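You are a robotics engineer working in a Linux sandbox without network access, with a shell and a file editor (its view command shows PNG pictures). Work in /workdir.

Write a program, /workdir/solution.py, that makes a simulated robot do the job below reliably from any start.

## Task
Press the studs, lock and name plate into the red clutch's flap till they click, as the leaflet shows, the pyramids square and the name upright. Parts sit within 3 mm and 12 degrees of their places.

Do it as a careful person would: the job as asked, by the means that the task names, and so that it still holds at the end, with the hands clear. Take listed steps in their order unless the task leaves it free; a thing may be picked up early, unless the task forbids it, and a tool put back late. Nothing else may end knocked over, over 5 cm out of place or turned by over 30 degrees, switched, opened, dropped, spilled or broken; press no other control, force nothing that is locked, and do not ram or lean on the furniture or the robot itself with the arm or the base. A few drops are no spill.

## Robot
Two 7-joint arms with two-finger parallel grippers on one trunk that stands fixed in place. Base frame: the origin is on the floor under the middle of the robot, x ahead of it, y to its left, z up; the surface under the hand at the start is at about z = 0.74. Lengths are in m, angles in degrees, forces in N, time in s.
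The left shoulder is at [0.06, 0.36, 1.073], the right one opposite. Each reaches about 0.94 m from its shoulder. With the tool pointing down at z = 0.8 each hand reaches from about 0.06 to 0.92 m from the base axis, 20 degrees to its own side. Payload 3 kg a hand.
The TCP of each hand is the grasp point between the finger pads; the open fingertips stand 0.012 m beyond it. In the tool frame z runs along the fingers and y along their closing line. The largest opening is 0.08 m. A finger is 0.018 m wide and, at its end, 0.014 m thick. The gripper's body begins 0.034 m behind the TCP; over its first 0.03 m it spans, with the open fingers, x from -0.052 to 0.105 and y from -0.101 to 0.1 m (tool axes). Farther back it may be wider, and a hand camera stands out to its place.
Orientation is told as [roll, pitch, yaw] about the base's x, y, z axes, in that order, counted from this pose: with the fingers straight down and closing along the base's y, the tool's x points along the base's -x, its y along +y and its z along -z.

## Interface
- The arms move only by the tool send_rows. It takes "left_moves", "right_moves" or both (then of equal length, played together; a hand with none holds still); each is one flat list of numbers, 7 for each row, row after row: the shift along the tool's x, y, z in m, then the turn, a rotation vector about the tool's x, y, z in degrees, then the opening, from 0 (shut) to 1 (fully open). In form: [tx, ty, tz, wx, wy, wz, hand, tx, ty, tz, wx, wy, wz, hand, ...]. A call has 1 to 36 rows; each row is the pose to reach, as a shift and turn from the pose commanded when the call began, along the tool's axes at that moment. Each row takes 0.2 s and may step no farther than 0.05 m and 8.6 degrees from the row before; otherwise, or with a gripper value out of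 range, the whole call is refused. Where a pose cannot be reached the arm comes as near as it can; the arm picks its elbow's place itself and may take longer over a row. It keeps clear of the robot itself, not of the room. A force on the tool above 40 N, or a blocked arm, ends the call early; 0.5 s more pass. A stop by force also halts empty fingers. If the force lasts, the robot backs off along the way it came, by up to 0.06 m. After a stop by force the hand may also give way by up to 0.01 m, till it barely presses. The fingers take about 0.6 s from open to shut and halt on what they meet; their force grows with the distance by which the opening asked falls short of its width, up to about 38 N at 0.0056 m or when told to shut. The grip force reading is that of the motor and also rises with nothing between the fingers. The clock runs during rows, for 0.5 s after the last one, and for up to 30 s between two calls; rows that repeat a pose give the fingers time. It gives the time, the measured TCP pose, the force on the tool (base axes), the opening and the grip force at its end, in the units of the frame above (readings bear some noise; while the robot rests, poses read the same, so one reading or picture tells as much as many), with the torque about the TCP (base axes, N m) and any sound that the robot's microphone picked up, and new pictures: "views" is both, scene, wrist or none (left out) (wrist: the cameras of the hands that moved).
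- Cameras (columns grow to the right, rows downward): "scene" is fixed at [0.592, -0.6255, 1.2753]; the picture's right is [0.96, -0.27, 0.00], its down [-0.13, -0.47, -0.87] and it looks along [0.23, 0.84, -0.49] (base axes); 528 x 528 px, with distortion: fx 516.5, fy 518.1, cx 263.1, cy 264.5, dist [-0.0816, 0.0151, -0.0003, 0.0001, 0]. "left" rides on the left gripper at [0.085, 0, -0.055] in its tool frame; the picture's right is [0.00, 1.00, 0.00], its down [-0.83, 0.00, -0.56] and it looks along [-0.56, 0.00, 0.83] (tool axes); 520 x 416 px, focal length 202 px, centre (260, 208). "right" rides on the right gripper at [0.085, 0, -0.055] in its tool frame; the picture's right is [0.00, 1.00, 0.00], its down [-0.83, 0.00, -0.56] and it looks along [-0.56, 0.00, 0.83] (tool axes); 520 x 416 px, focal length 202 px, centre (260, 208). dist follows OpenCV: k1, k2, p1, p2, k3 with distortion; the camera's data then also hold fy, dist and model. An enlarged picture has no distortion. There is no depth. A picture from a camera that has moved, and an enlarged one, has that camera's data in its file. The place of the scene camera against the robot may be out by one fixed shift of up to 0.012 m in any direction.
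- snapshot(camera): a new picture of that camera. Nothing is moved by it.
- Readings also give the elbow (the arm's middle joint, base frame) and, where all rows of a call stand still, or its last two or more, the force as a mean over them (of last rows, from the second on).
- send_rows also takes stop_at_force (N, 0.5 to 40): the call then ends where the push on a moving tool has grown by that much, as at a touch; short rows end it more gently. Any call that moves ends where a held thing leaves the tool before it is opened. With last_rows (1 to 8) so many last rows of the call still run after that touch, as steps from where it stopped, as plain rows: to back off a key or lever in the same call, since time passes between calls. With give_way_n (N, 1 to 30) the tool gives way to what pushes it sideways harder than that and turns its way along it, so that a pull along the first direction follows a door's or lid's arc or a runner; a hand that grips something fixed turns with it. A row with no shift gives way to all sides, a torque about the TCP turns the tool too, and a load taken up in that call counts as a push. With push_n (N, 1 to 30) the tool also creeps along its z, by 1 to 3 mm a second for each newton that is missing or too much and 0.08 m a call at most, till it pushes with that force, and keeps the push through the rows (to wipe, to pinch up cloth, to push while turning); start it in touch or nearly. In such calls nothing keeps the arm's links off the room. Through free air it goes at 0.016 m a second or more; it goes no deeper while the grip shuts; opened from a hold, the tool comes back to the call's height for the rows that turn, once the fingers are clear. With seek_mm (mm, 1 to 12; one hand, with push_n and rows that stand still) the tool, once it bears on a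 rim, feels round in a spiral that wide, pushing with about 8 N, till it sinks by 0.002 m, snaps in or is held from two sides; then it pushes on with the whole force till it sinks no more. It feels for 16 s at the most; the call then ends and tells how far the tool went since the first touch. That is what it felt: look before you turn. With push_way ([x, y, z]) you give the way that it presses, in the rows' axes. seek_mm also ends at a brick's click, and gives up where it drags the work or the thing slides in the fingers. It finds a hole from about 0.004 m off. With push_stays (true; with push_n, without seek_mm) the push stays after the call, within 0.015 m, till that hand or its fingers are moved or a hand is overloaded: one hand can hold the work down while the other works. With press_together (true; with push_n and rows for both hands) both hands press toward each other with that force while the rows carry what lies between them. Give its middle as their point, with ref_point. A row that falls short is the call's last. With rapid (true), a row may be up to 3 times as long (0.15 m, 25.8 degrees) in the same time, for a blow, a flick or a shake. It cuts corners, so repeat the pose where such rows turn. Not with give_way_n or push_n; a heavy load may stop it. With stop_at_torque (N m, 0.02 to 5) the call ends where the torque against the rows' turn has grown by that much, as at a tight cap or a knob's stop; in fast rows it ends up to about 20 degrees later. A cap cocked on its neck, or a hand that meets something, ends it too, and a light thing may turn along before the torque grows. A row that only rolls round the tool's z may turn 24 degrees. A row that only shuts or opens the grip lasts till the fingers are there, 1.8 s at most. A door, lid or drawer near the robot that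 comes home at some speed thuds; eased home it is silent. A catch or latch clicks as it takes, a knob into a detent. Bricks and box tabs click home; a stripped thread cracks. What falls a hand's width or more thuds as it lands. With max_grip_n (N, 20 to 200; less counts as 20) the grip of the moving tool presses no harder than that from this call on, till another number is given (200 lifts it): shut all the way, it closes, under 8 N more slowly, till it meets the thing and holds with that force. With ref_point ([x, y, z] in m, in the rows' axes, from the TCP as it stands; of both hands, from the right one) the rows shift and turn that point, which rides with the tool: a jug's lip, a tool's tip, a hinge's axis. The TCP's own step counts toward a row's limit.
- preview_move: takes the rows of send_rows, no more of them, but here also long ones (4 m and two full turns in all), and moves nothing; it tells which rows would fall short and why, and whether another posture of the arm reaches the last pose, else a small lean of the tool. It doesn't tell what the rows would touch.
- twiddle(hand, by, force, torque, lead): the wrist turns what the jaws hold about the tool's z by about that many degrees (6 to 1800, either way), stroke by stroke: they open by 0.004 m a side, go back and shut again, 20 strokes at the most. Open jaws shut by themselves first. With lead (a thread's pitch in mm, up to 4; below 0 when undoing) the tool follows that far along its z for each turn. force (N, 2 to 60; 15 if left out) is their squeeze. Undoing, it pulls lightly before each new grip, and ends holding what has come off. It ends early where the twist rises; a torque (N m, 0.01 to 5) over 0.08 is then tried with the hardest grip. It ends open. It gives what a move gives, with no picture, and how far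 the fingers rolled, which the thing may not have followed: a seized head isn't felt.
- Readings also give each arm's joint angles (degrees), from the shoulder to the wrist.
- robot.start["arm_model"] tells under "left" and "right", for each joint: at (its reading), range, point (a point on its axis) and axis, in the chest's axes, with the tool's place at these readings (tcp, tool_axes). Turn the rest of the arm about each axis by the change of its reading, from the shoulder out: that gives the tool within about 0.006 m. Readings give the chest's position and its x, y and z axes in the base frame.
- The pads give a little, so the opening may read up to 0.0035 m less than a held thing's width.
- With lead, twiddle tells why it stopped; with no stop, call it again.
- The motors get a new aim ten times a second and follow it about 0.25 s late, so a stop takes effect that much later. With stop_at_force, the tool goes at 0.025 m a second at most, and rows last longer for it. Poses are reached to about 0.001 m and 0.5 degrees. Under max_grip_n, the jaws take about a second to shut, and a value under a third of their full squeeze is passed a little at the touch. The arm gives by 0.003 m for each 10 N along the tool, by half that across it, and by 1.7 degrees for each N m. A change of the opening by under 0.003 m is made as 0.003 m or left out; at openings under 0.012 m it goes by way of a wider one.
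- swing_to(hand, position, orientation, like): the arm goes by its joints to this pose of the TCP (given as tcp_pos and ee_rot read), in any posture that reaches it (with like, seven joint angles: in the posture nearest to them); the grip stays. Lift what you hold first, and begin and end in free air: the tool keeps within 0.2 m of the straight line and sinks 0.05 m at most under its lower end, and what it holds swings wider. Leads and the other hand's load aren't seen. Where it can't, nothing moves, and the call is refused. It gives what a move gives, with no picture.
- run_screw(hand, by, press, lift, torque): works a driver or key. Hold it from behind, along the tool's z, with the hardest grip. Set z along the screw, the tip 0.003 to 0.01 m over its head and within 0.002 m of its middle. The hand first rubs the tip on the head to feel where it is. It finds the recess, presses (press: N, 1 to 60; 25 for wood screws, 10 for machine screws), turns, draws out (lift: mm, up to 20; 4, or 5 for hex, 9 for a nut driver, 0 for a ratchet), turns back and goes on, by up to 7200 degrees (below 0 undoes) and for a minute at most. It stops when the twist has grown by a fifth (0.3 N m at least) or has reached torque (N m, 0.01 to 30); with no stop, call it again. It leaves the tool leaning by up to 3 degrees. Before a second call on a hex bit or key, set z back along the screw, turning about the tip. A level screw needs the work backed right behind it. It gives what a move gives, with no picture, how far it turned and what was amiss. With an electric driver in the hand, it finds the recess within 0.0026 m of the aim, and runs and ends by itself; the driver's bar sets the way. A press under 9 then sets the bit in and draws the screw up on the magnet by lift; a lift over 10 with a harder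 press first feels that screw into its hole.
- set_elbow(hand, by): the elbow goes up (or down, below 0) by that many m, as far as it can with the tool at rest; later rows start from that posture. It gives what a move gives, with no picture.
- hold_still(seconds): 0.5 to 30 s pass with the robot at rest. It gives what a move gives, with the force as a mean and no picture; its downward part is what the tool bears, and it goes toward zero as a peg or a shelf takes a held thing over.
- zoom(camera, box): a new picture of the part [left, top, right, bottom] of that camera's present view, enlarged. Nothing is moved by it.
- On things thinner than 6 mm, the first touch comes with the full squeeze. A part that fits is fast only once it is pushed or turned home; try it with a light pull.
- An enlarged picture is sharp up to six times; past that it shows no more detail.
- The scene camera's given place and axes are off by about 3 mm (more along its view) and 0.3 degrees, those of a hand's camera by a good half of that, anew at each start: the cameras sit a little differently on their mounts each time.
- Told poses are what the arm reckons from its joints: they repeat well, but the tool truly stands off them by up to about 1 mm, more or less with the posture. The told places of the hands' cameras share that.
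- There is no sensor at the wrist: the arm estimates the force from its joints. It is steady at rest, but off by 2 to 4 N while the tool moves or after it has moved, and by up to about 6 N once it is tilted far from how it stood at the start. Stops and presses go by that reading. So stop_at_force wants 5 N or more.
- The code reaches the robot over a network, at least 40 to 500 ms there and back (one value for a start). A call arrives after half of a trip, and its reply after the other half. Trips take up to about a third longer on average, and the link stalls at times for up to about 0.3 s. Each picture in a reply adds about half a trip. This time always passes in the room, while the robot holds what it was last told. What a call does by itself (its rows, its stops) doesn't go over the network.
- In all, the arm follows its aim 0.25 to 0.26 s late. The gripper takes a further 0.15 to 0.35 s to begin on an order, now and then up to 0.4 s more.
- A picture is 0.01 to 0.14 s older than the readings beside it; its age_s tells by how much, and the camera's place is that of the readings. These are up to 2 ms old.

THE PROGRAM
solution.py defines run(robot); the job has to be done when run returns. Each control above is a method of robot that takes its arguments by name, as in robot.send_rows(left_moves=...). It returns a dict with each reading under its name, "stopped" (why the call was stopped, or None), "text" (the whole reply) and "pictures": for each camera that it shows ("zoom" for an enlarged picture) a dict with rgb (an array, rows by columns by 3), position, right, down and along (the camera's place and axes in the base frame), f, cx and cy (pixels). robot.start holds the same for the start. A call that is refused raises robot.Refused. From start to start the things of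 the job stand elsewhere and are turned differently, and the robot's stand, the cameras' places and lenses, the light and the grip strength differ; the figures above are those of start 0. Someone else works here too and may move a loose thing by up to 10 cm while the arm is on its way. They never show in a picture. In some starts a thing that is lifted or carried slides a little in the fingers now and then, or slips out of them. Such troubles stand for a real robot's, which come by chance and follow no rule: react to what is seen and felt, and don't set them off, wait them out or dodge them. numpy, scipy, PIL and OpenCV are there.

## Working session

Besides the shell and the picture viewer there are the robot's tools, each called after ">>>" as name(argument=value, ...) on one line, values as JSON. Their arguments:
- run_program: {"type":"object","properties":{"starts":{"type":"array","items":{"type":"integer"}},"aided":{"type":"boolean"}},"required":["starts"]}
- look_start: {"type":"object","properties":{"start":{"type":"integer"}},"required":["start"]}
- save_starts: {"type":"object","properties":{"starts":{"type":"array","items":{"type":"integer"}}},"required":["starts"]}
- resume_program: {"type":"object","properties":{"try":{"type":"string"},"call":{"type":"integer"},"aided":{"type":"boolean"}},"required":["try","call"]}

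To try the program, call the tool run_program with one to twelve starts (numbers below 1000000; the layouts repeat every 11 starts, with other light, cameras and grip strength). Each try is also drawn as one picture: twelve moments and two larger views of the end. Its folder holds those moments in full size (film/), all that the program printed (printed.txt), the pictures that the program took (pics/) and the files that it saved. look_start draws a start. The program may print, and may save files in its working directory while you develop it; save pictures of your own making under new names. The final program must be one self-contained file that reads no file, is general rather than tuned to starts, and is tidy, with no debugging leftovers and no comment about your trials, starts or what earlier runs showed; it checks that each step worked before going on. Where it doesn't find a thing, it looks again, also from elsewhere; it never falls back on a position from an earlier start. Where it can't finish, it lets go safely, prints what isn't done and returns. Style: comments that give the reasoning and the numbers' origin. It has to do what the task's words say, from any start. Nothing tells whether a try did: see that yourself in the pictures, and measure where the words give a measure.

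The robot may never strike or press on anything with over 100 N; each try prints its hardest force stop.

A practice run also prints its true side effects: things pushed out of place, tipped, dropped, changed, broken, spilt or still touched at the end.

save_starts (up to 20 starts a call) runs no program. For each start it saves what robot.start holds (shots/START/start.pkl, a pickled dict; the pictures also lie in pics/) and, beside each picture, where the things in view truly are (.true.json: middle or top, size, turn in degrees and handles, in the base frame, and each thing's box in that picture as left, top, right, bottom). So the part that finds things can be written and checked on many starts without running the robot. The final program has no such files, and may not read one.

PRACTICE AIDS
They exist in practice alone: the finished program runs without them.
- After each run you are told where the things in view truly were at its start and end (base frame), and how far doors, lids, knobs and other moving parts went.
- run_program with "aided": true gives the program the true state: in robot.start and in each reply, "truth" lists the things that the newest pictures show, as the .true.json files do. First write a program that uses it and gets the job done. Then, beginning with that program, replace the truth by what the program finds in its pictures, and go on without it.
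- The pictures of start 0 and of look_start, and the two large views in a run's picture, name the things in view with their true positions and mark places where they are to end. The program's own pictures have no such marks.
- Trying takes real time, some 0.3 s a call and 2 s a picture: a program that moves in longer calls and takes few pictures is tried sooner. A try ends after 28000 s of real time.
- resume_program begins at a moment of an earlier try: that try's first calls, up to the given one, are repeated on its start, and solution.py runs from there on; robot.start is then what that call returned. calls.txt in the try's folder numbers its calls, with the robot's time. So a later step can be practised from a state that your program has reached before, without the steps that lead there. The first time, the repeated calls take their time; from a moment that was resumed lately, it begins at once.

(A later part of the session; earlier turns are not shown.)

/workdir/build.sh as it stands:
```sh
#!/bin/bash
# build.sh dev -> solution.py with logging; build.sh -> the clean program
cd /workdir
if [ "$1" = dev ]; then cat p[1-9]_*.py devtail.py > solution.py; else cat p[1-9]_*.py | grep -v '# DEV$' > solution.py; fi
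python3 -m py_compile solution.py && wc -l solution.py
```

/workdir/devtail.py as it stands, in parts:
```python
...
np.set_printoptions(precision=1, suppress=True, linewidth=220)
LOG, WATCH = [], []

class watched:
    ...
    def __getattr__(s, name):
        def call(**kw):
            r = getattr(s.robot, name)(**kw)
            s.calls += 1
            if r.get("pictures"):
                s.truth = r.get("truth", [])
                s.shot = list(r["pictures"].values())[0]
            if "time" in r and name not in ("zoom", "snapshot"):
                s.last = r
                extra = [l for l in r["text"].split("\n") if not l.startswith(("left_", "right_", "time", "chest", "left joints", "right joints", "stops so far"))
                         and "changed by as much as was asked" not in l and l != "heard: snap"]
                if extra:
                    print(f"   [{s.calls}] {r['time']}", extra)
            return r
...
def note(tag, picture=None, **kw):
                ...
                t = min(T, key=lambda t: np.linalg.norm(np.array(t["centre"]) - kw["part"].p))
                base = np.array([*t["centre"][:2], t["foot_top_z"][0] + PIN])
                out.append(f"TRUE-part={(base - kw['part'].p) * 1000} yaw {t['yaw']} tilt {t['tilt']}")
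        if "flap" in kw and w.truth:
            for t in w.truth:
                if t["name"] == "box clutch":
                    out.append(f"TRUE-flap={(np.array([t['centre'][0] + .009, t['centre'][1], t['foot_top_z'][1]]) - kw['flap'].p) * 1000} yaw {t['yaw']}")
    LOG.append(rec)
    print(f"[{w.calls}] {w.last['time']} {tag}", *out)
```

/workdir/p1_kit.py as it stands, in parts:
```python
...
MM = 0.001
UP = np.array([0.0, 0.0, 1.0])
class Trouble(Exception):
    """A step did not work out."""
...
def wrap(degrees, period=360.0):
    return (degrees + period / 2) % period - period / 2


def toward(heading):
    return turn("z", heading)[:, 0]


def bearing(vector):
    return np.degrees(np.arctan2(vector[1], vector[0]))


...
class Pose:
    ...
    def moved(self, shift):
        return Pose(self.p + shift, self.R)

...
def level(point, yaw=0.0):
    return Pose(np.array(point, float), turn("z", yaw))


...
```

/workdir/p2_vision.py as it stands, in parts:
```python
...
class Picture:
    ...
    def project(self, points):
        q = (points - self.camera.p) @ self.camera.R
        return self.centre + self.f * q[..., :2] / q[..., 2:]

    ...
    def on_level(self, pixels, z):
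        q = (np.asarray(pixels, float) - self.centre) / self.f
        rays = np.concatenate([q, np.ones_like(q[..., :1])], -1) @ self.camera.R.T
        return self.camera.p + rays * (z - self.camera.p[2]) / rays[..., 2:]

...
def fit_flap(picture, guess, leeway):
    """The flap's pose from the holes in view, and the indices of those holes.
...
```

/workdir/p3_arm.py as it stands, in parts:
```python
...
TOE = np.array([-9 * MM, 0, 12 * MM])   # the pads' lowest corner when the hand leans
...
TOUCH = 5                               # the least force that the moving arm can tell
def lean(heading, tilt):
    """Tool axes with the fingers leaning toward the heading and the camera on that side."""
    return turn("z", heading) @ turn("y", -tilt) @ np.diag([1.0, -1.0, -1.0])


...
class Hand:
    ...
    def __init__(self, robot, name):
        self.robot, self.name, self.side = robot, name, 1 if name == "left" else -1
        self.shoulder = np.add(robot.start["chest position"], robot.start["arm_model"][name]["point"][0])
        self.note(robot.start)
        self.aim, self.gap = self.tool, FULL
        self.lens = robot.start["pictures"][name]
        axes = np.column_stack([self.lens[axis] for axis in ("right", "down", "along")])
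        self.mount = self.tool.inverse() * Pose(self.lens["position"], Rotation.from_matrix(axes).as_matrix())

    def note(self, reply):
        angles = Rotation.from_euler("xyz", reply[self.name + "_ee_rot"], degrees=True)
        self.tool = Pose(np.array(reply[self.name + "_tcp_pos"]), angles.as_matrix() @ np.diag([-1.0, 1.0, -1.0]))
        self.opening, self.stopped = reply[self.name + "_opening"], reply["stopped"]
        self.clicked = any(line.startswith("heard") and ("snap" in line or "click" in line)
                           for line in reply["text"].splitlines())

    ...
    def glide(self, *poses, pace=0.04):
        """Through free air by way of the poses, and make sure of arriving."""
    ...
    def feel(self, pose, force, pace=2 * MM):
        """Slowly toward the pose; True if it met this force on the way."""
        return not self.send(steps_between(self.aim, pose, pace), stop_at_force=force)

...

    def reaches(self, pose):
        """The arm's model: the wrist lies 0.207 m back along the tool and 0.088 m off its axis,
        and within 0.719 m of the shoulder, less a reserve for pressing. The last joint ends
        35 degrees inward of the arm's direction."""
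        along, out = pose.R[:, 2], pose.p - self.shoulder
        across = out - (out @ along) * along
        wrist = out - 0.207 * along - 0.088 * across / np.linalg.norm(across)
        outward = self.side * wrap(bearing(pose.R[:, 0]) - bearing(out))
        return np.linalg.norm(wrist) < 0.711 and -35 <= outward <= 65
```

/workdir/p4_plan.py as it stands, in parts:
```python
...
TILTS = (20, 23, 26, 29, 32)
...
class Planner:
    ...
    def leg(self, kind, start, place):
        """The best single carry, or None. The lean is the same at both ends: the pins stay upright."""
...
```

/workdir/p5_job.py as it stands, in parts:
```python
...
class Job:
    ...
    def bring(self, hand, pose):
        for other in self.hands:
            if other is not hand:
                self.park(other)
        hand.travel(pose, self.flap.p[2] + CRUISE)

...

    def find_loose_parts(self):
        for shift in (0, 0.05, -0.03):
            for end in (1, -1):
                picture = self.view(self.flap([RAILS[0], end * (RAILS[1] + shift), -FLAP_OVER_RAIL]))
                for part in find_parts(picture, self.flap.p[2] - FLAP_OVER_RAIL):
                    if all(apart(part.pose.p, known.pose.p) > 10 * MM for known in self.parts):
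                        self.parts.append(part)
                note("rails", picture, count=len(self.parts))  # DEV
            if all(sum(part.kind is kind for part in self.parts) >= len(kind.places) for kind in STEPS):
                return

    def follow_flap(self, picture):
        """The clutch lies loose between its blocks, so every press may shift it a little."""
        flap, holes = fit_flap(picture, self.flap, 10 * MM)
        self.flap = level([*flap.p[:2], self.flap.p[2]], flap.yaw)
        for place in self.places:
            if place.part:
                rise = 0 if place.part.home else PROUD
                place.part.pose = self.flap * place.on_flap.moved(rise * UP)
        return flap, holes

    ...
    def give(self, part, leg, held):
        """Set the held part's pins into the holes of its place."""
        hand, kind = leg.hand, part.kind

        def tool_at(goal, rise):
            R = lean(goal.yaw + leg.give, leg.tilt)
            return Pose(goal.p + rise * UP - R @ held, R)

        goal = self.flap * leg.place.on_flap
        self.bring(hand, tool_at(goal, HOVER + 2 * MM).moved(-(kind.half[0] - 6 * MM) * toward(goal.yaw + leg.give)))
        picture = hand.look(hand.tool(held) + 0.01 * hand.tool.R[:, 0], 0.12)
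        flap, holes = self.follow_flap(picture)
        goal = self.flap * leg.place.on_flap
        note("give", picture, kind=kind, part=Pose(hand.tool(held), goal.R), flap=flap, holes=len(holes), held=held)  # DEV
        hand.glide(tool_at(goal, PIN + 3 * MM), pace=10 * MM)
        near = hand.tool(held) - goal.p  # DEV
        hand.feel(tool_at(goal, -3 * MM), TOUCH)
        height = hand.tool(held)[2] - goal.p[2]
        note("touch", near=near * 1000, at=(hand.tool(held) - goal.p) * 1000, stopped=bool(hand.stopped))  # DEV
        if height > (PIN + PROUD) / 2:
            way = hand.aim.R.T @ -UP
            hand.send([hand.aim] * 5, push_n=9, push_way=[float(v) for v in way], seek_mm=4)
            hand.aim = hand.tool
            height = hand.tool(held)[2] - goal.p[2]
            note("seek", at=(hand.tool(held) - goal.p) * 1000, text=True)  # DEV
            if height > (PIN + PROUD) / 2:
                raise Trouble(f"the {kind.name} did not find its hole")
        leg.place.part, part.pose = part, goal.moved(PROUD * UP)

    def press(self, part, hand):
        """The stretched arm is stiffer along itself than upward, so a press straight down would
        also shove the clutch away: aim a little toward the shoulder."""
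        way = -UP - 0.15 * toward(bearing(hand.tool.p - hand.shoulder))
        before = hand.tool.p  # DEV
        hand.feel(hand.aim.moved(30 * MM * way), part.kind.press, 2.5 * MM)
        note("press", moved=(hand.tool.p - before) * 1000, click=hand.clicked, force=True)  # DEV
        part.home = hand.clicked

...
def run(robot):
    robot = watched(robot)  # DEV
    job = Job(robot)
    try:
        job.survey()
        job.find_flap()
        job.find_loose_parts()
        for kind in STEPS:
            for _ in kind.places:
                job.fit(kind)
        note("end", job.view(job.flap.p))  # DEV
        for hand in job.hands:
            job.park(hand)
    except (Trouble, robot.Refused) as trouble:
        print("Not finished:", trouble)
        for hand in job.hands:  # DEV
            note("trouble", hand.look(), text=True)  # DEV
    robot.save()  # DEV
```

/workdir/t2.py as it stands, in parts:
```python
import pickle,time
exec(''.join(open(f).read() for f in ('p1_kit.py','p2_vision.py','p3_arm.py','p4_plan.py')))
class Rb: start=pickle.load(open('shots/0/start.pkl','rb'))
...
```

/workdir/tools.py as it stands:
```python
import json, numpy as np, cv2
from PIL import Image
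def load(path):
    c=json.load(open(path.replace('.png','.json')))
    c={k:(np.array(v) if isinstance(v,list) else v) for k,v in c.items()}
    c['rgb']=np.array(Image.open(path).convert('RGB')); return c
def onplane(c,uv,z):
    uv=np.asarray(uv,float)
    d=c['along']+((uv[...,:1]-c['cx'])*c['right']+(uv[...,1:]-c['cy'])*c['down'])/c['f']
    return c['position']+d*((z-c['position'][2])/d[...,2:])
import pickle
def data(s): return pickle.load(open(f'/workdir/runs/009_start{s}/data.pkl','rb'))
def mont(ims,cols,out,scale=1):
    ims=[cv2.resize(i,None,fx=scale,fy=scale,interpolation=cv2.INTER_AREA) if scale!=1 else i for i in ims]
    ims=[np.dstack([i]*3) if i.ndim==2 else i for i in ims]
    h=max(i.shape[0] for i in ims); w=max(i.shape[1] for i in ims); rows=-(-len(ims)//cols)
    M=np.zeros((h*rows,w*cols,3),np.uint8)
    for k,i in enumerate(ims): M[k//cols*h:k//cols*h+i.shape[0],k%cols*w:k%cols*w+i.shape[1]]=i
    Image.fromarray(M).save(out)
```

```bash
cd /workdir
cut -c1-260 runs/010_start0/printed.txt | head -24; grep -h -E "seek|stopped in|heard|press" runs/010_start[23]/printed.txt | cut -c1-200
```

```text
[9] 20.1 flap flap=[794.  122.  792.2]/0.2 holes=15 TRUE-flap=[ 1.  -0.  -2.2] yaw -90.0
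[11] 23.3 rails count=7
[14] 30.1 rails count=13
[14] 30.1 LEG kind=cone stud hand=left tilt=20 take=-5 give=-25 to=[  0.  -63.5]
[17] 38.1 take kind=cone stud part=[851.5 300.7 765.7]/0.0 was=[851.5 299.9 765.7]/0.0 filled=0.82 TRUE-part=[-0.5  0.3 -1.7] yaw -90.0 tilt 0
[20] 43.0 gripped kind=cone stud part=[851.5 300.7 765.7]/0.0 held=[-8. -0. 14.] TRUE-part=[-0.5  0.3 -1.7] yaw -90.0 tilt 0
[23] 48.6 give kind=cone stud part=[792.2  59.2 822.7]/0.2 flap=[793.8 121.  791.7]/0.2 holes=4 held=[-8. -0. 14.] TRUE-part=[-0.2  0.8 -1.7] yaw -110.0 tilt 0 TRUE-flap=[ 1.2  1.  -1.7] yaw -90.0
[25] 53.8 touch near=[-0.2  0.7  9.5] at=[ 0.3 -0.1  1.4] stopped=True
[26] 56.6 press moved=[-0.8  0.4 -3. ] click=True F=[-1.3, -0.7, 0.7],[0.6, 0.5, 0.3]
[28] 60.0 LEG kind=cone stud hand=left tilt=20 take=0 give=-20 to=[0. 0.]
[30] 63.9 take kind=cone stud part=[851.5 346.9 765.7]/0.0 was=[851.7 346.  765.7]/0.0 filled=0.79 TRUE-part=[-0.5  0.1 -1.7] yaw -90.0 tilt 0
[33] 69.0 gripped kind=cone stud part=[851.5 346.9 765.7]/0.0 held=[-7.7 -0.  15.2] TRUE-part=[-0.5  0.1 -1.7] yaw -90.0 tilt 0
[36] 75.3 give kind=cone stud part=[793.5 122.  821.5]/0.1 flap=[794.2 121.5 791.5]/0.1 holes=6 held=[-7.7 -0.  15.2] TRUE-part=[-0.5  0.  -1.5] yaw -110.0 tilt 0 TRUE-flap=[ 0.8  0.5 -1.5] yaw -90.0
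[38] 80.2 touch near=[0.1 0.1 8.8] at=[0.3 0.4 0.9] stopped=True
[39] 82.8 press moved=[-0.3 -0.3 -2.4] click=True F=[-1.3, 0.0, 0.4],[0.0, -0.5, -0.9]
[41] 87.3 LEG kind=cone stud hand=left tilt=20 take=0 give=-15 to=[ 0.  63.5]
[43] 90.9 take kind=cone stud part=[851.7 392.6 765.7]/0.0 was=[851.5 392.5 765.7]/0.0 filled=0.8 TRUE-part=[-0.7  0.4 -1.7] yaw -90.0 tilt 0
[46] 96.0 gripped kind=cone stud part=[851.7 392.6 765.7]/0.0 held=[-7.5 -0.  14.8] TRUE-part=[-0.7  0.4 -1.7] yaw -90.0 tilt 0
[49] 101.7 give kind=cone stud part=[793.4 185.5 821.8]/0.2 flap=[794.4 122.  792. ]/0.2 holes=6 held=[-7.5 -0.  14.8] TRUE-part=[-0.4  0.5 -1.8] yaw -105.0 tilt 0 TRUE-flap=[ 0.6 -0.  -2. ] yaw -90.0
[51] 106.4 touch near=[ 0.2 -0.4  8.8] at=[ 0.2 -0.1  1.1] stopped=True
[52] 109.5 press moved=[-0.6  0.1 -4.1] click=True F=[-0.3, -0.6, 3.9],[0.0, -0.7, 0.5]
[54] 113.0 LEG kind=name plate hand=right tilt=26 take=0 give=0 to=[-31.   0.]
[58] 122.1 take kind=name plate part=[ 852.3 -152.   765.7]/-0.1 was=[ 850.8 -152.   765.7]/-0.0 filled=0.73 TRUE-part=[-1.3 -1.  -1.7] yaw -90.0 tilt 0
[61] 127.4 gripped kind=name plate part=[ 852.3 -152.   765.7]/-0.1 held=[-7.5 -0.  14.9] TRUE-part=[-1.3 -0.  -1.7] yaw -90.0 tilt 0
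[26] 46.4 press moved=[ 0.3  0.4 -3.2] click=True F=[-1.1, -0.3, 4.1],[-0.3, -0.1, -0.3]
[39] 66.1 press moved=[-0.7  0.4 -2.6] click=True F=[-0.4, 0.7, 3.1],[1.4, -0.2, -0.4]
[52] 85.9 press moved=[-0.4  0.2 -1.9] click=True F=[-0.1, 1.4, 3.1],[0.0, 0.1, -0.4]
[66] 110.8 press moved=[-0.2 -0.2 -2. ] click=True F=[0.6, -0.2, 1.1],[-1.2, 0.9, 2.3]
[79] 131.7 press moved=[-0.7 -0.5 -2.5] click=True F=[0.9, -0.3, 1.3],[-0.9, -0.9, 0.2]
[106] 175.6 press moved=[-0.3 -0.3 -3.3] click=True F=[-1.2, 1.7, 2.3],[0.0, 0.3, 1.2]
[120] 198.9 press moved=[-0.6  0.1 -2. ] click=True F=[-1.1, 0.3, 0.1],[-0.3, 0.7, -0.1]
[133] 218.1 press moved=[ 0.  -0.5 -2.7] click=True F=[0.2, -0.5, 0.9],[-2.5, -0.2, -0.1]
[146] 238.0 press moved=[-0.5  0.  -1.6] click=True F=[-0.4, 0.2, 0.7],[-1.3, -0.1, 1.1]
[174] 283.0 press moved=[-0.1 -0.2 -1.4] click=True F=[-0.5, 0.3, 1.9],[-1.4, -0.4, 2.7]
[188] 306.5 press moved=[-0.3  0.2 -2.1] click=True F=[-0.4, 0.5, 1.3],[-0.6, -0.4, -0.2]
[201] 325.9 press moved=[-0.2  0.3 -2.5] click=True F=[0.2, -0.1, 1.1],[-0.9, -0.8, -0.6]
[214] 344.3 press moved=[-0.2  0.  -2.1] click=True F=[0.2, -0.1, 2.5],[-0.7, -0.4, 0.8]
[27] 50.0 press moved=[-0.3  0.1 -1.4] click=True F=[-0.7, 0.6, 3.5],[1.9, -0.5, -1.0]
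[40] 70.7 press moved=[ 0.   0.2 -1. ] click=True F=[-0.9, -0.3, 3.5],[1.1, -1.9, -0.2]
[53] 91.0 press moved=[-0.5  0.  -1.3] click=True F=[-2.9, 0.0, 4.6],[2.2, -1.0, -0.4]
[67] 116.6 press moved=[ 0.3 -0.1 -2.4] click=True F=[0.6, -1.7, -0.3],[-0.2, -0.7, 4.1]
[80] 137.3 press moved=[-0.5 -0.2 -3.5] click=True F=[-0.1, -1.0, 0.9],[0.4, -2.2, 0.8]
[93] 158.0 press moved=[-0.5 -0.3 -3.1] click=True F=[0.6, -0.9, 0.8],[0.2, -3.0, 0.6]
[106] 179.3 press moved=[-0.2 -0.3 -2.1] click=True F=[-0.1, 0.6, 1.4],[-0.1, -3.2, 2.9]
[119] 200.6 press moved=[ 0.2 -0.2 -3. ] click=True F=[-0.9, -0.5, 1.3],[0.0, -1.5, 0.7]
[132] 222.6 press moved=[-0.3 -0.3 -2.6] click=True F=[-0.5, -1.4, 1.5],[1.3, -2.1, 0.1]
[160] 271.5 press moved=[-0.3 -0.2 -3.4] click=True F=[0.8, -1.7, -0.3],[1.4, -1.9, 1.6]
[174] 295.7 press moved=[-0.5  0.3 -1.3] click=True F=[0.9, 0.4, 2.9],[-0.1, -0.3, -0.6]
[187] 316.1 press moved=[-0.6 -0.2 -1.5] click=True F=[0.0, -1.0, 1.8],[0.2, -1.3, 1.9]
[200] 335.2 press moved=[-0.5  0.2 -1.4] click=True F=[-0.3, 0.1, 2.6],[0.2, 0.3, 0.0]
```

View /workdir/runs/010_start2/film.png

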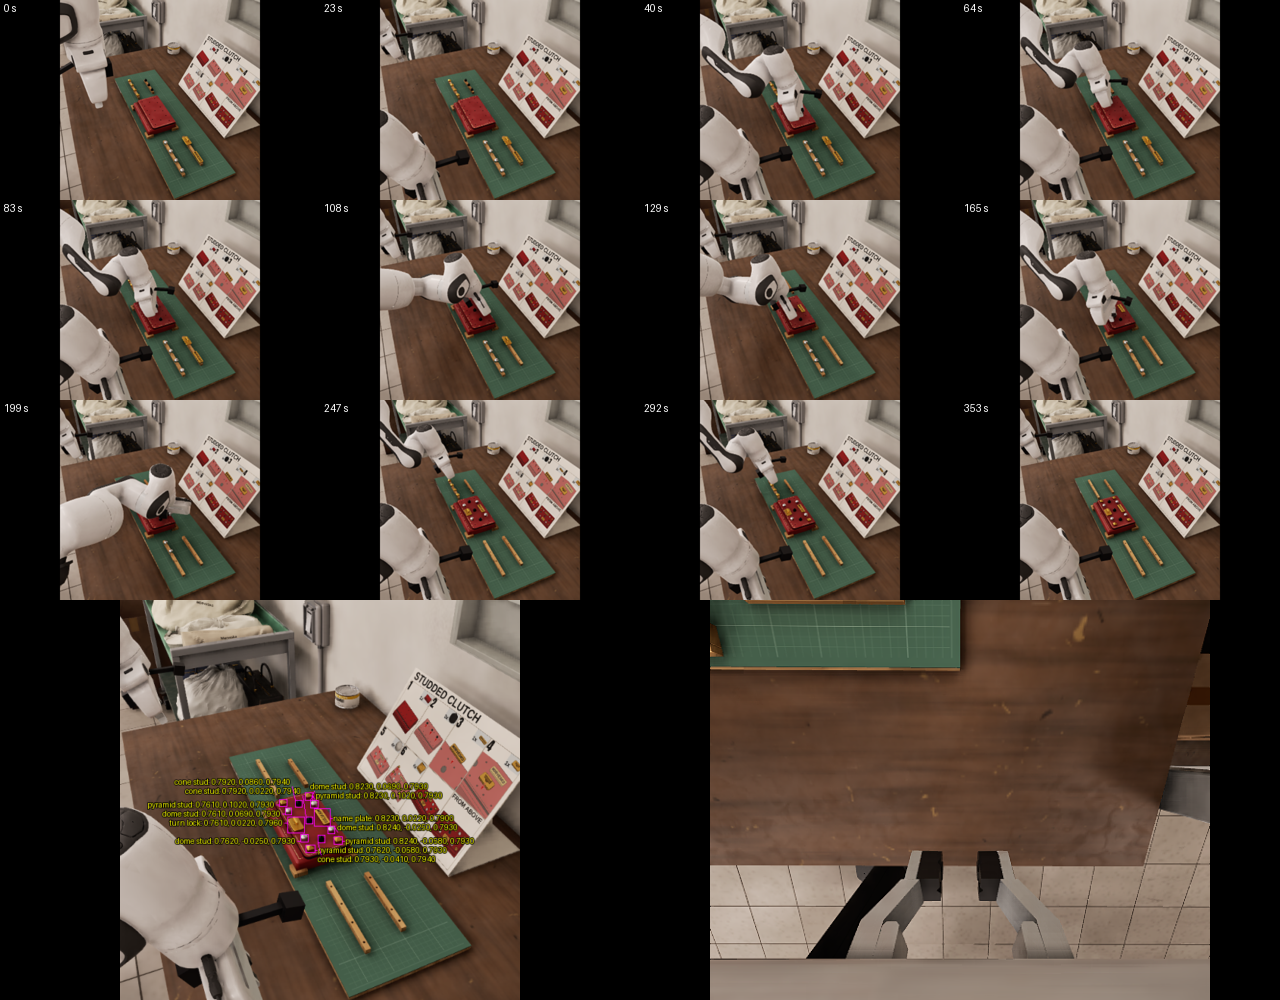

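```bash
cd /workdir; cat >> tools.py <<'E'
def logs(run):
    L=pickle.load(open(f'/workdir/runs/{run}/log.pkl','rb'))
    for r in L:
        if 'shot' in r: r['shot']['rgb']=cv2.imdecode(r['shot']['jpg'],1)[...,::-1].copy()
    return L
def label(im,t):
    im=im.copy(); cv2.putText(im,t,(4,24),0,0.8,(0,0,0),4); cv2.putText(im,t,(4,24),0,0.8,(255,255,0),2); return im
E
python3 - <<'E'
from tools import *
L=[r for r in logs('010_start0') if 'shot' in r]
mont([label(r['shot']['rgb'],f"{r['call']} {r['tag']}") for r in L[-8:-1]],4,'v/a.png',0.6)
for r in L[-7:]:
    print(r['call'],r['opening'],r['tool'][0],[t for t in r['truth'] if t['name']=='name plate'])
for s in (0,2,3):
    L=logs(f'010_start{s}'); r=L[0]; print(s,r['mount'][0], [x['mount'][0] for x in L if x['tag']=='rails'])
E
```

```text
58 0.0599 [ 0.8505 -0.1525  0.8091] [{'name': 'name plate', 'centre': [0.851, -0.153, 0.764], 'size': [0.052, 0.016, 0.011], 'yaw': -90.0, 'tilt': 0, 'foot_top_z': [0.758, 0.769]}]
61 0.0505 [ 0.8525 -0.1524  0.7824] [{'name': 'name plate', 'centre': [0.851, -0.152, 0.764], 'size': [0.052, 0.016, 0.011], 'yaw': -90.0, 'tilt': 0, 'foot_top_z': [0.758, 0.769]}]
64 0.0505 [0.7607 0.1225 0.8383] [{'name': 'name plate', 'centre': [0.759, 0.123, 0.82], 'size': [0.052, 0.016, 0.011], 'yaw': -90.0, 'tilt': 0, 'foot_top_z': [0.814, 0.825]}]
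71 0.0605 [0.764  0.1229 0.8372] [{'name': 'name plate', 'centre': [0.761, 0.122, 0.79], 'size': [0.052, 0.016, 0.011], 'yaw': -90.0, 'tilt': 0, 'foot_top_z': [0.785, 0.795]}]
75 0.0505 [0.7645 0.1212 0.8095] [{'name': 'name plate', 'centre': [0.762, 0.122, 0.79], 'size': [0.052, 0.016, 0.011], 'yaw': -90.0, 'tilt': 0, 'foot_top_z': [0.785, 0.796]}]
77 0.0281 [0.7645 0.121  0.8174] [{'name': 'name plate', 'centre': [0.762, 0.123, 0.79], 'size': [0.052, 0.016, 0.011], 'yaw': -90.0, 'tilt': 0, 'foot_top_z': [0.785, 0.795]}]
78 0.0556 [ 0.5528 -0.3399  0.9335] [{'name': 'name plate', 'centre': [0.762, 0.123, 0.79], 'size': [0.052, 0.016, 0.011], 'yaw': -90.0, 'tilt': 0, 'foot_top_z': [0.785, 0.795]}]
0 [ 0.08370078 -0.00125557 -0.05399677] [array([ 0.08370078, -0.00125557, -0.05399677]), array([ 0.08716323, -0.00023049, -0.05501465])]
2 [ 0.08375421 -0.00170998 -0.05266185] [array([ 0.08375421, -0.00170998, -0.05266185]), array([ 0.08277455, -0.00012034, -0.05487859])]
3 [ 0.08313299  0.00105061 -0.05152779] [array([ 0.08553767,  0.00098335, -0.05549435]), array([ 0.08313299,  0.00105061, -0.05152779])]
```

View /workdir/v/a.png

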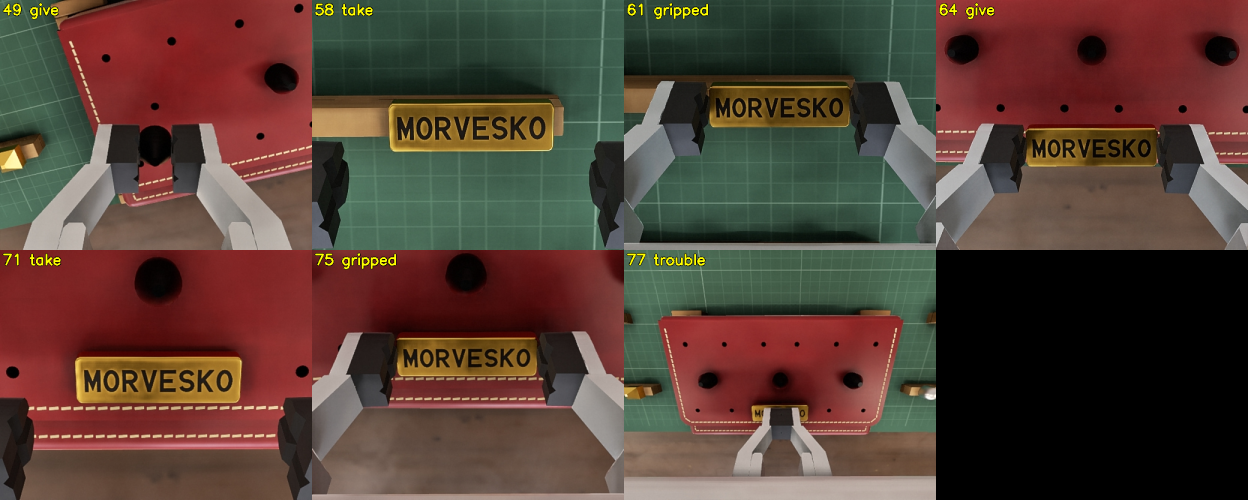

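```bash
cd /workdir; python3 - <<'E'
import re
def sub(f,a,b,n=1):
    s=open(f).read(); assert s.count(a)>=1,(f,a); open(f,'w').write(s.replace(a,b) if n==0 else s.replace(a,b,n))
sub('p3_arm.py','''        self.note(robot.start)
''','''        self.offset = np.zeros(3)       # what the told TCP lacks, as found by touch
        self.note(robot.start)
''')
sub('p3_arm.py','''        self.tool = Pose(np.array(reply[self.name + "_tcp_pos"]), angles.as_matrix() @ np.diag([-1.0, 1.0, -1.0]))
''','''        self.tool = Pose(self.offset + reply[self.name + "_tcp_pos"], angles.as_matrix() @ np.diag([-1.0, 1.0, -1.0]))
''')
sub('p5_job.py','''    def find_loose_parts(self):''','''    def touch_flap(self):
        """Pictures give the flap's height to 2 mm and each arm errs by up to 1 mm: too much for
        a 5 mm shoulder. So each hand touches the flap, between the rows of holes."""
        heights = {}
        for hand in self.hands:
            R = lean(wrap(self.flap.yaw, 180), TILTS[0])
            spot = Pose(self.flap.p + R @ [0, -hand.side * 0.07, 0] - 0.015 * toward(bearing(R[:, 0])) - R @ TOE, R)
            hand.gap = 0.02
            self.bring(hand, spot.moved(8 * MM * UP))
            if not hand.feel(spot.moved(-12 * MM * UP), TOUCH):
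                raise Trouble("the flap is not where it was seen")
            heights[hand] = hand.tool(TOE)[2]
            hand.glide(spot.moved(12 * MM * UP))
        note("heights", seen=self.flap.p[2] * 1000, felt=np.array(list(heights.values())) * 1000)  # DEV
        self.flap.p[2] = np.mean(list(heights.values()))
        for hand, height in heights.items():
            hand.correct((self.flap.p[2] - height) * UP)

    def find_loose_parts(self):''')
sub('p3_arm.py','''    def reaches(self''','''    def correct(self, shift):
        self.offset, self.tool, self.aim = self.offset + shift, self.tool.moved(shift), self.aim.moved(shift)

    def reaches(self''')
sub('p5_job.py','''        job.find_loose_parts()
''','''        job.touch_flap()
        job.find_loose_parts()
''')
sub('p5_job.py','''    def follow_flap(self, picture):
        """The clutch lies loose between its blocks, so every press may shift it a little."""
        flap, holes = fit_flap(picture, self.flap, 10 * MM)
        self.flap = level([*flap.p[:2], self.flap.p[2]], flap.yaw)
''','''    def follow_flap(self, picture, place):
        """The clutch lies loose between its blocks, so every press may shift it a little. What
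        counts is the line of sight to the place, at the height that was felt."""
        flap, holes = fit_flap(picture, self.flap, 10 * MM)
        seen = flap(place.on_flap.p)
        self.flap = flap.moved(picture.on_level(picture.project(seen), self.flap.p[2]) - seen)
''')
sub('p5_job.py','self.follow_flap(picture)','self.follow_flap(picture, leg.place)')
sub('p5_job.py','flap=flap, holes=len(holes), held=held','flap=self.flap, z=flap.p[2] * 1000, holes=len(holes), held=held')
sub('p5_job.py','- 0.15 * toward','- 0.05 * toward')
# dev log to a file
sub('devtail.py','LOG, WATCH = [], []','''LOG, WATCH, TEXT = [], [], []


def say(*a):
    TEXT.append(" ".join(str(x) for x in a))
    open("log.txt", "a").write(TEXT[-1] + "\\n")''')
sub('devtail.py','print(f"   [{s.calls}]','say(f"   [{s.calls}]')
sub('devtail.py','print(f"[{w.calls}]','say(f"[{w.calls}]')
E
./build.sh dev
```

```text
914 solution.py
```

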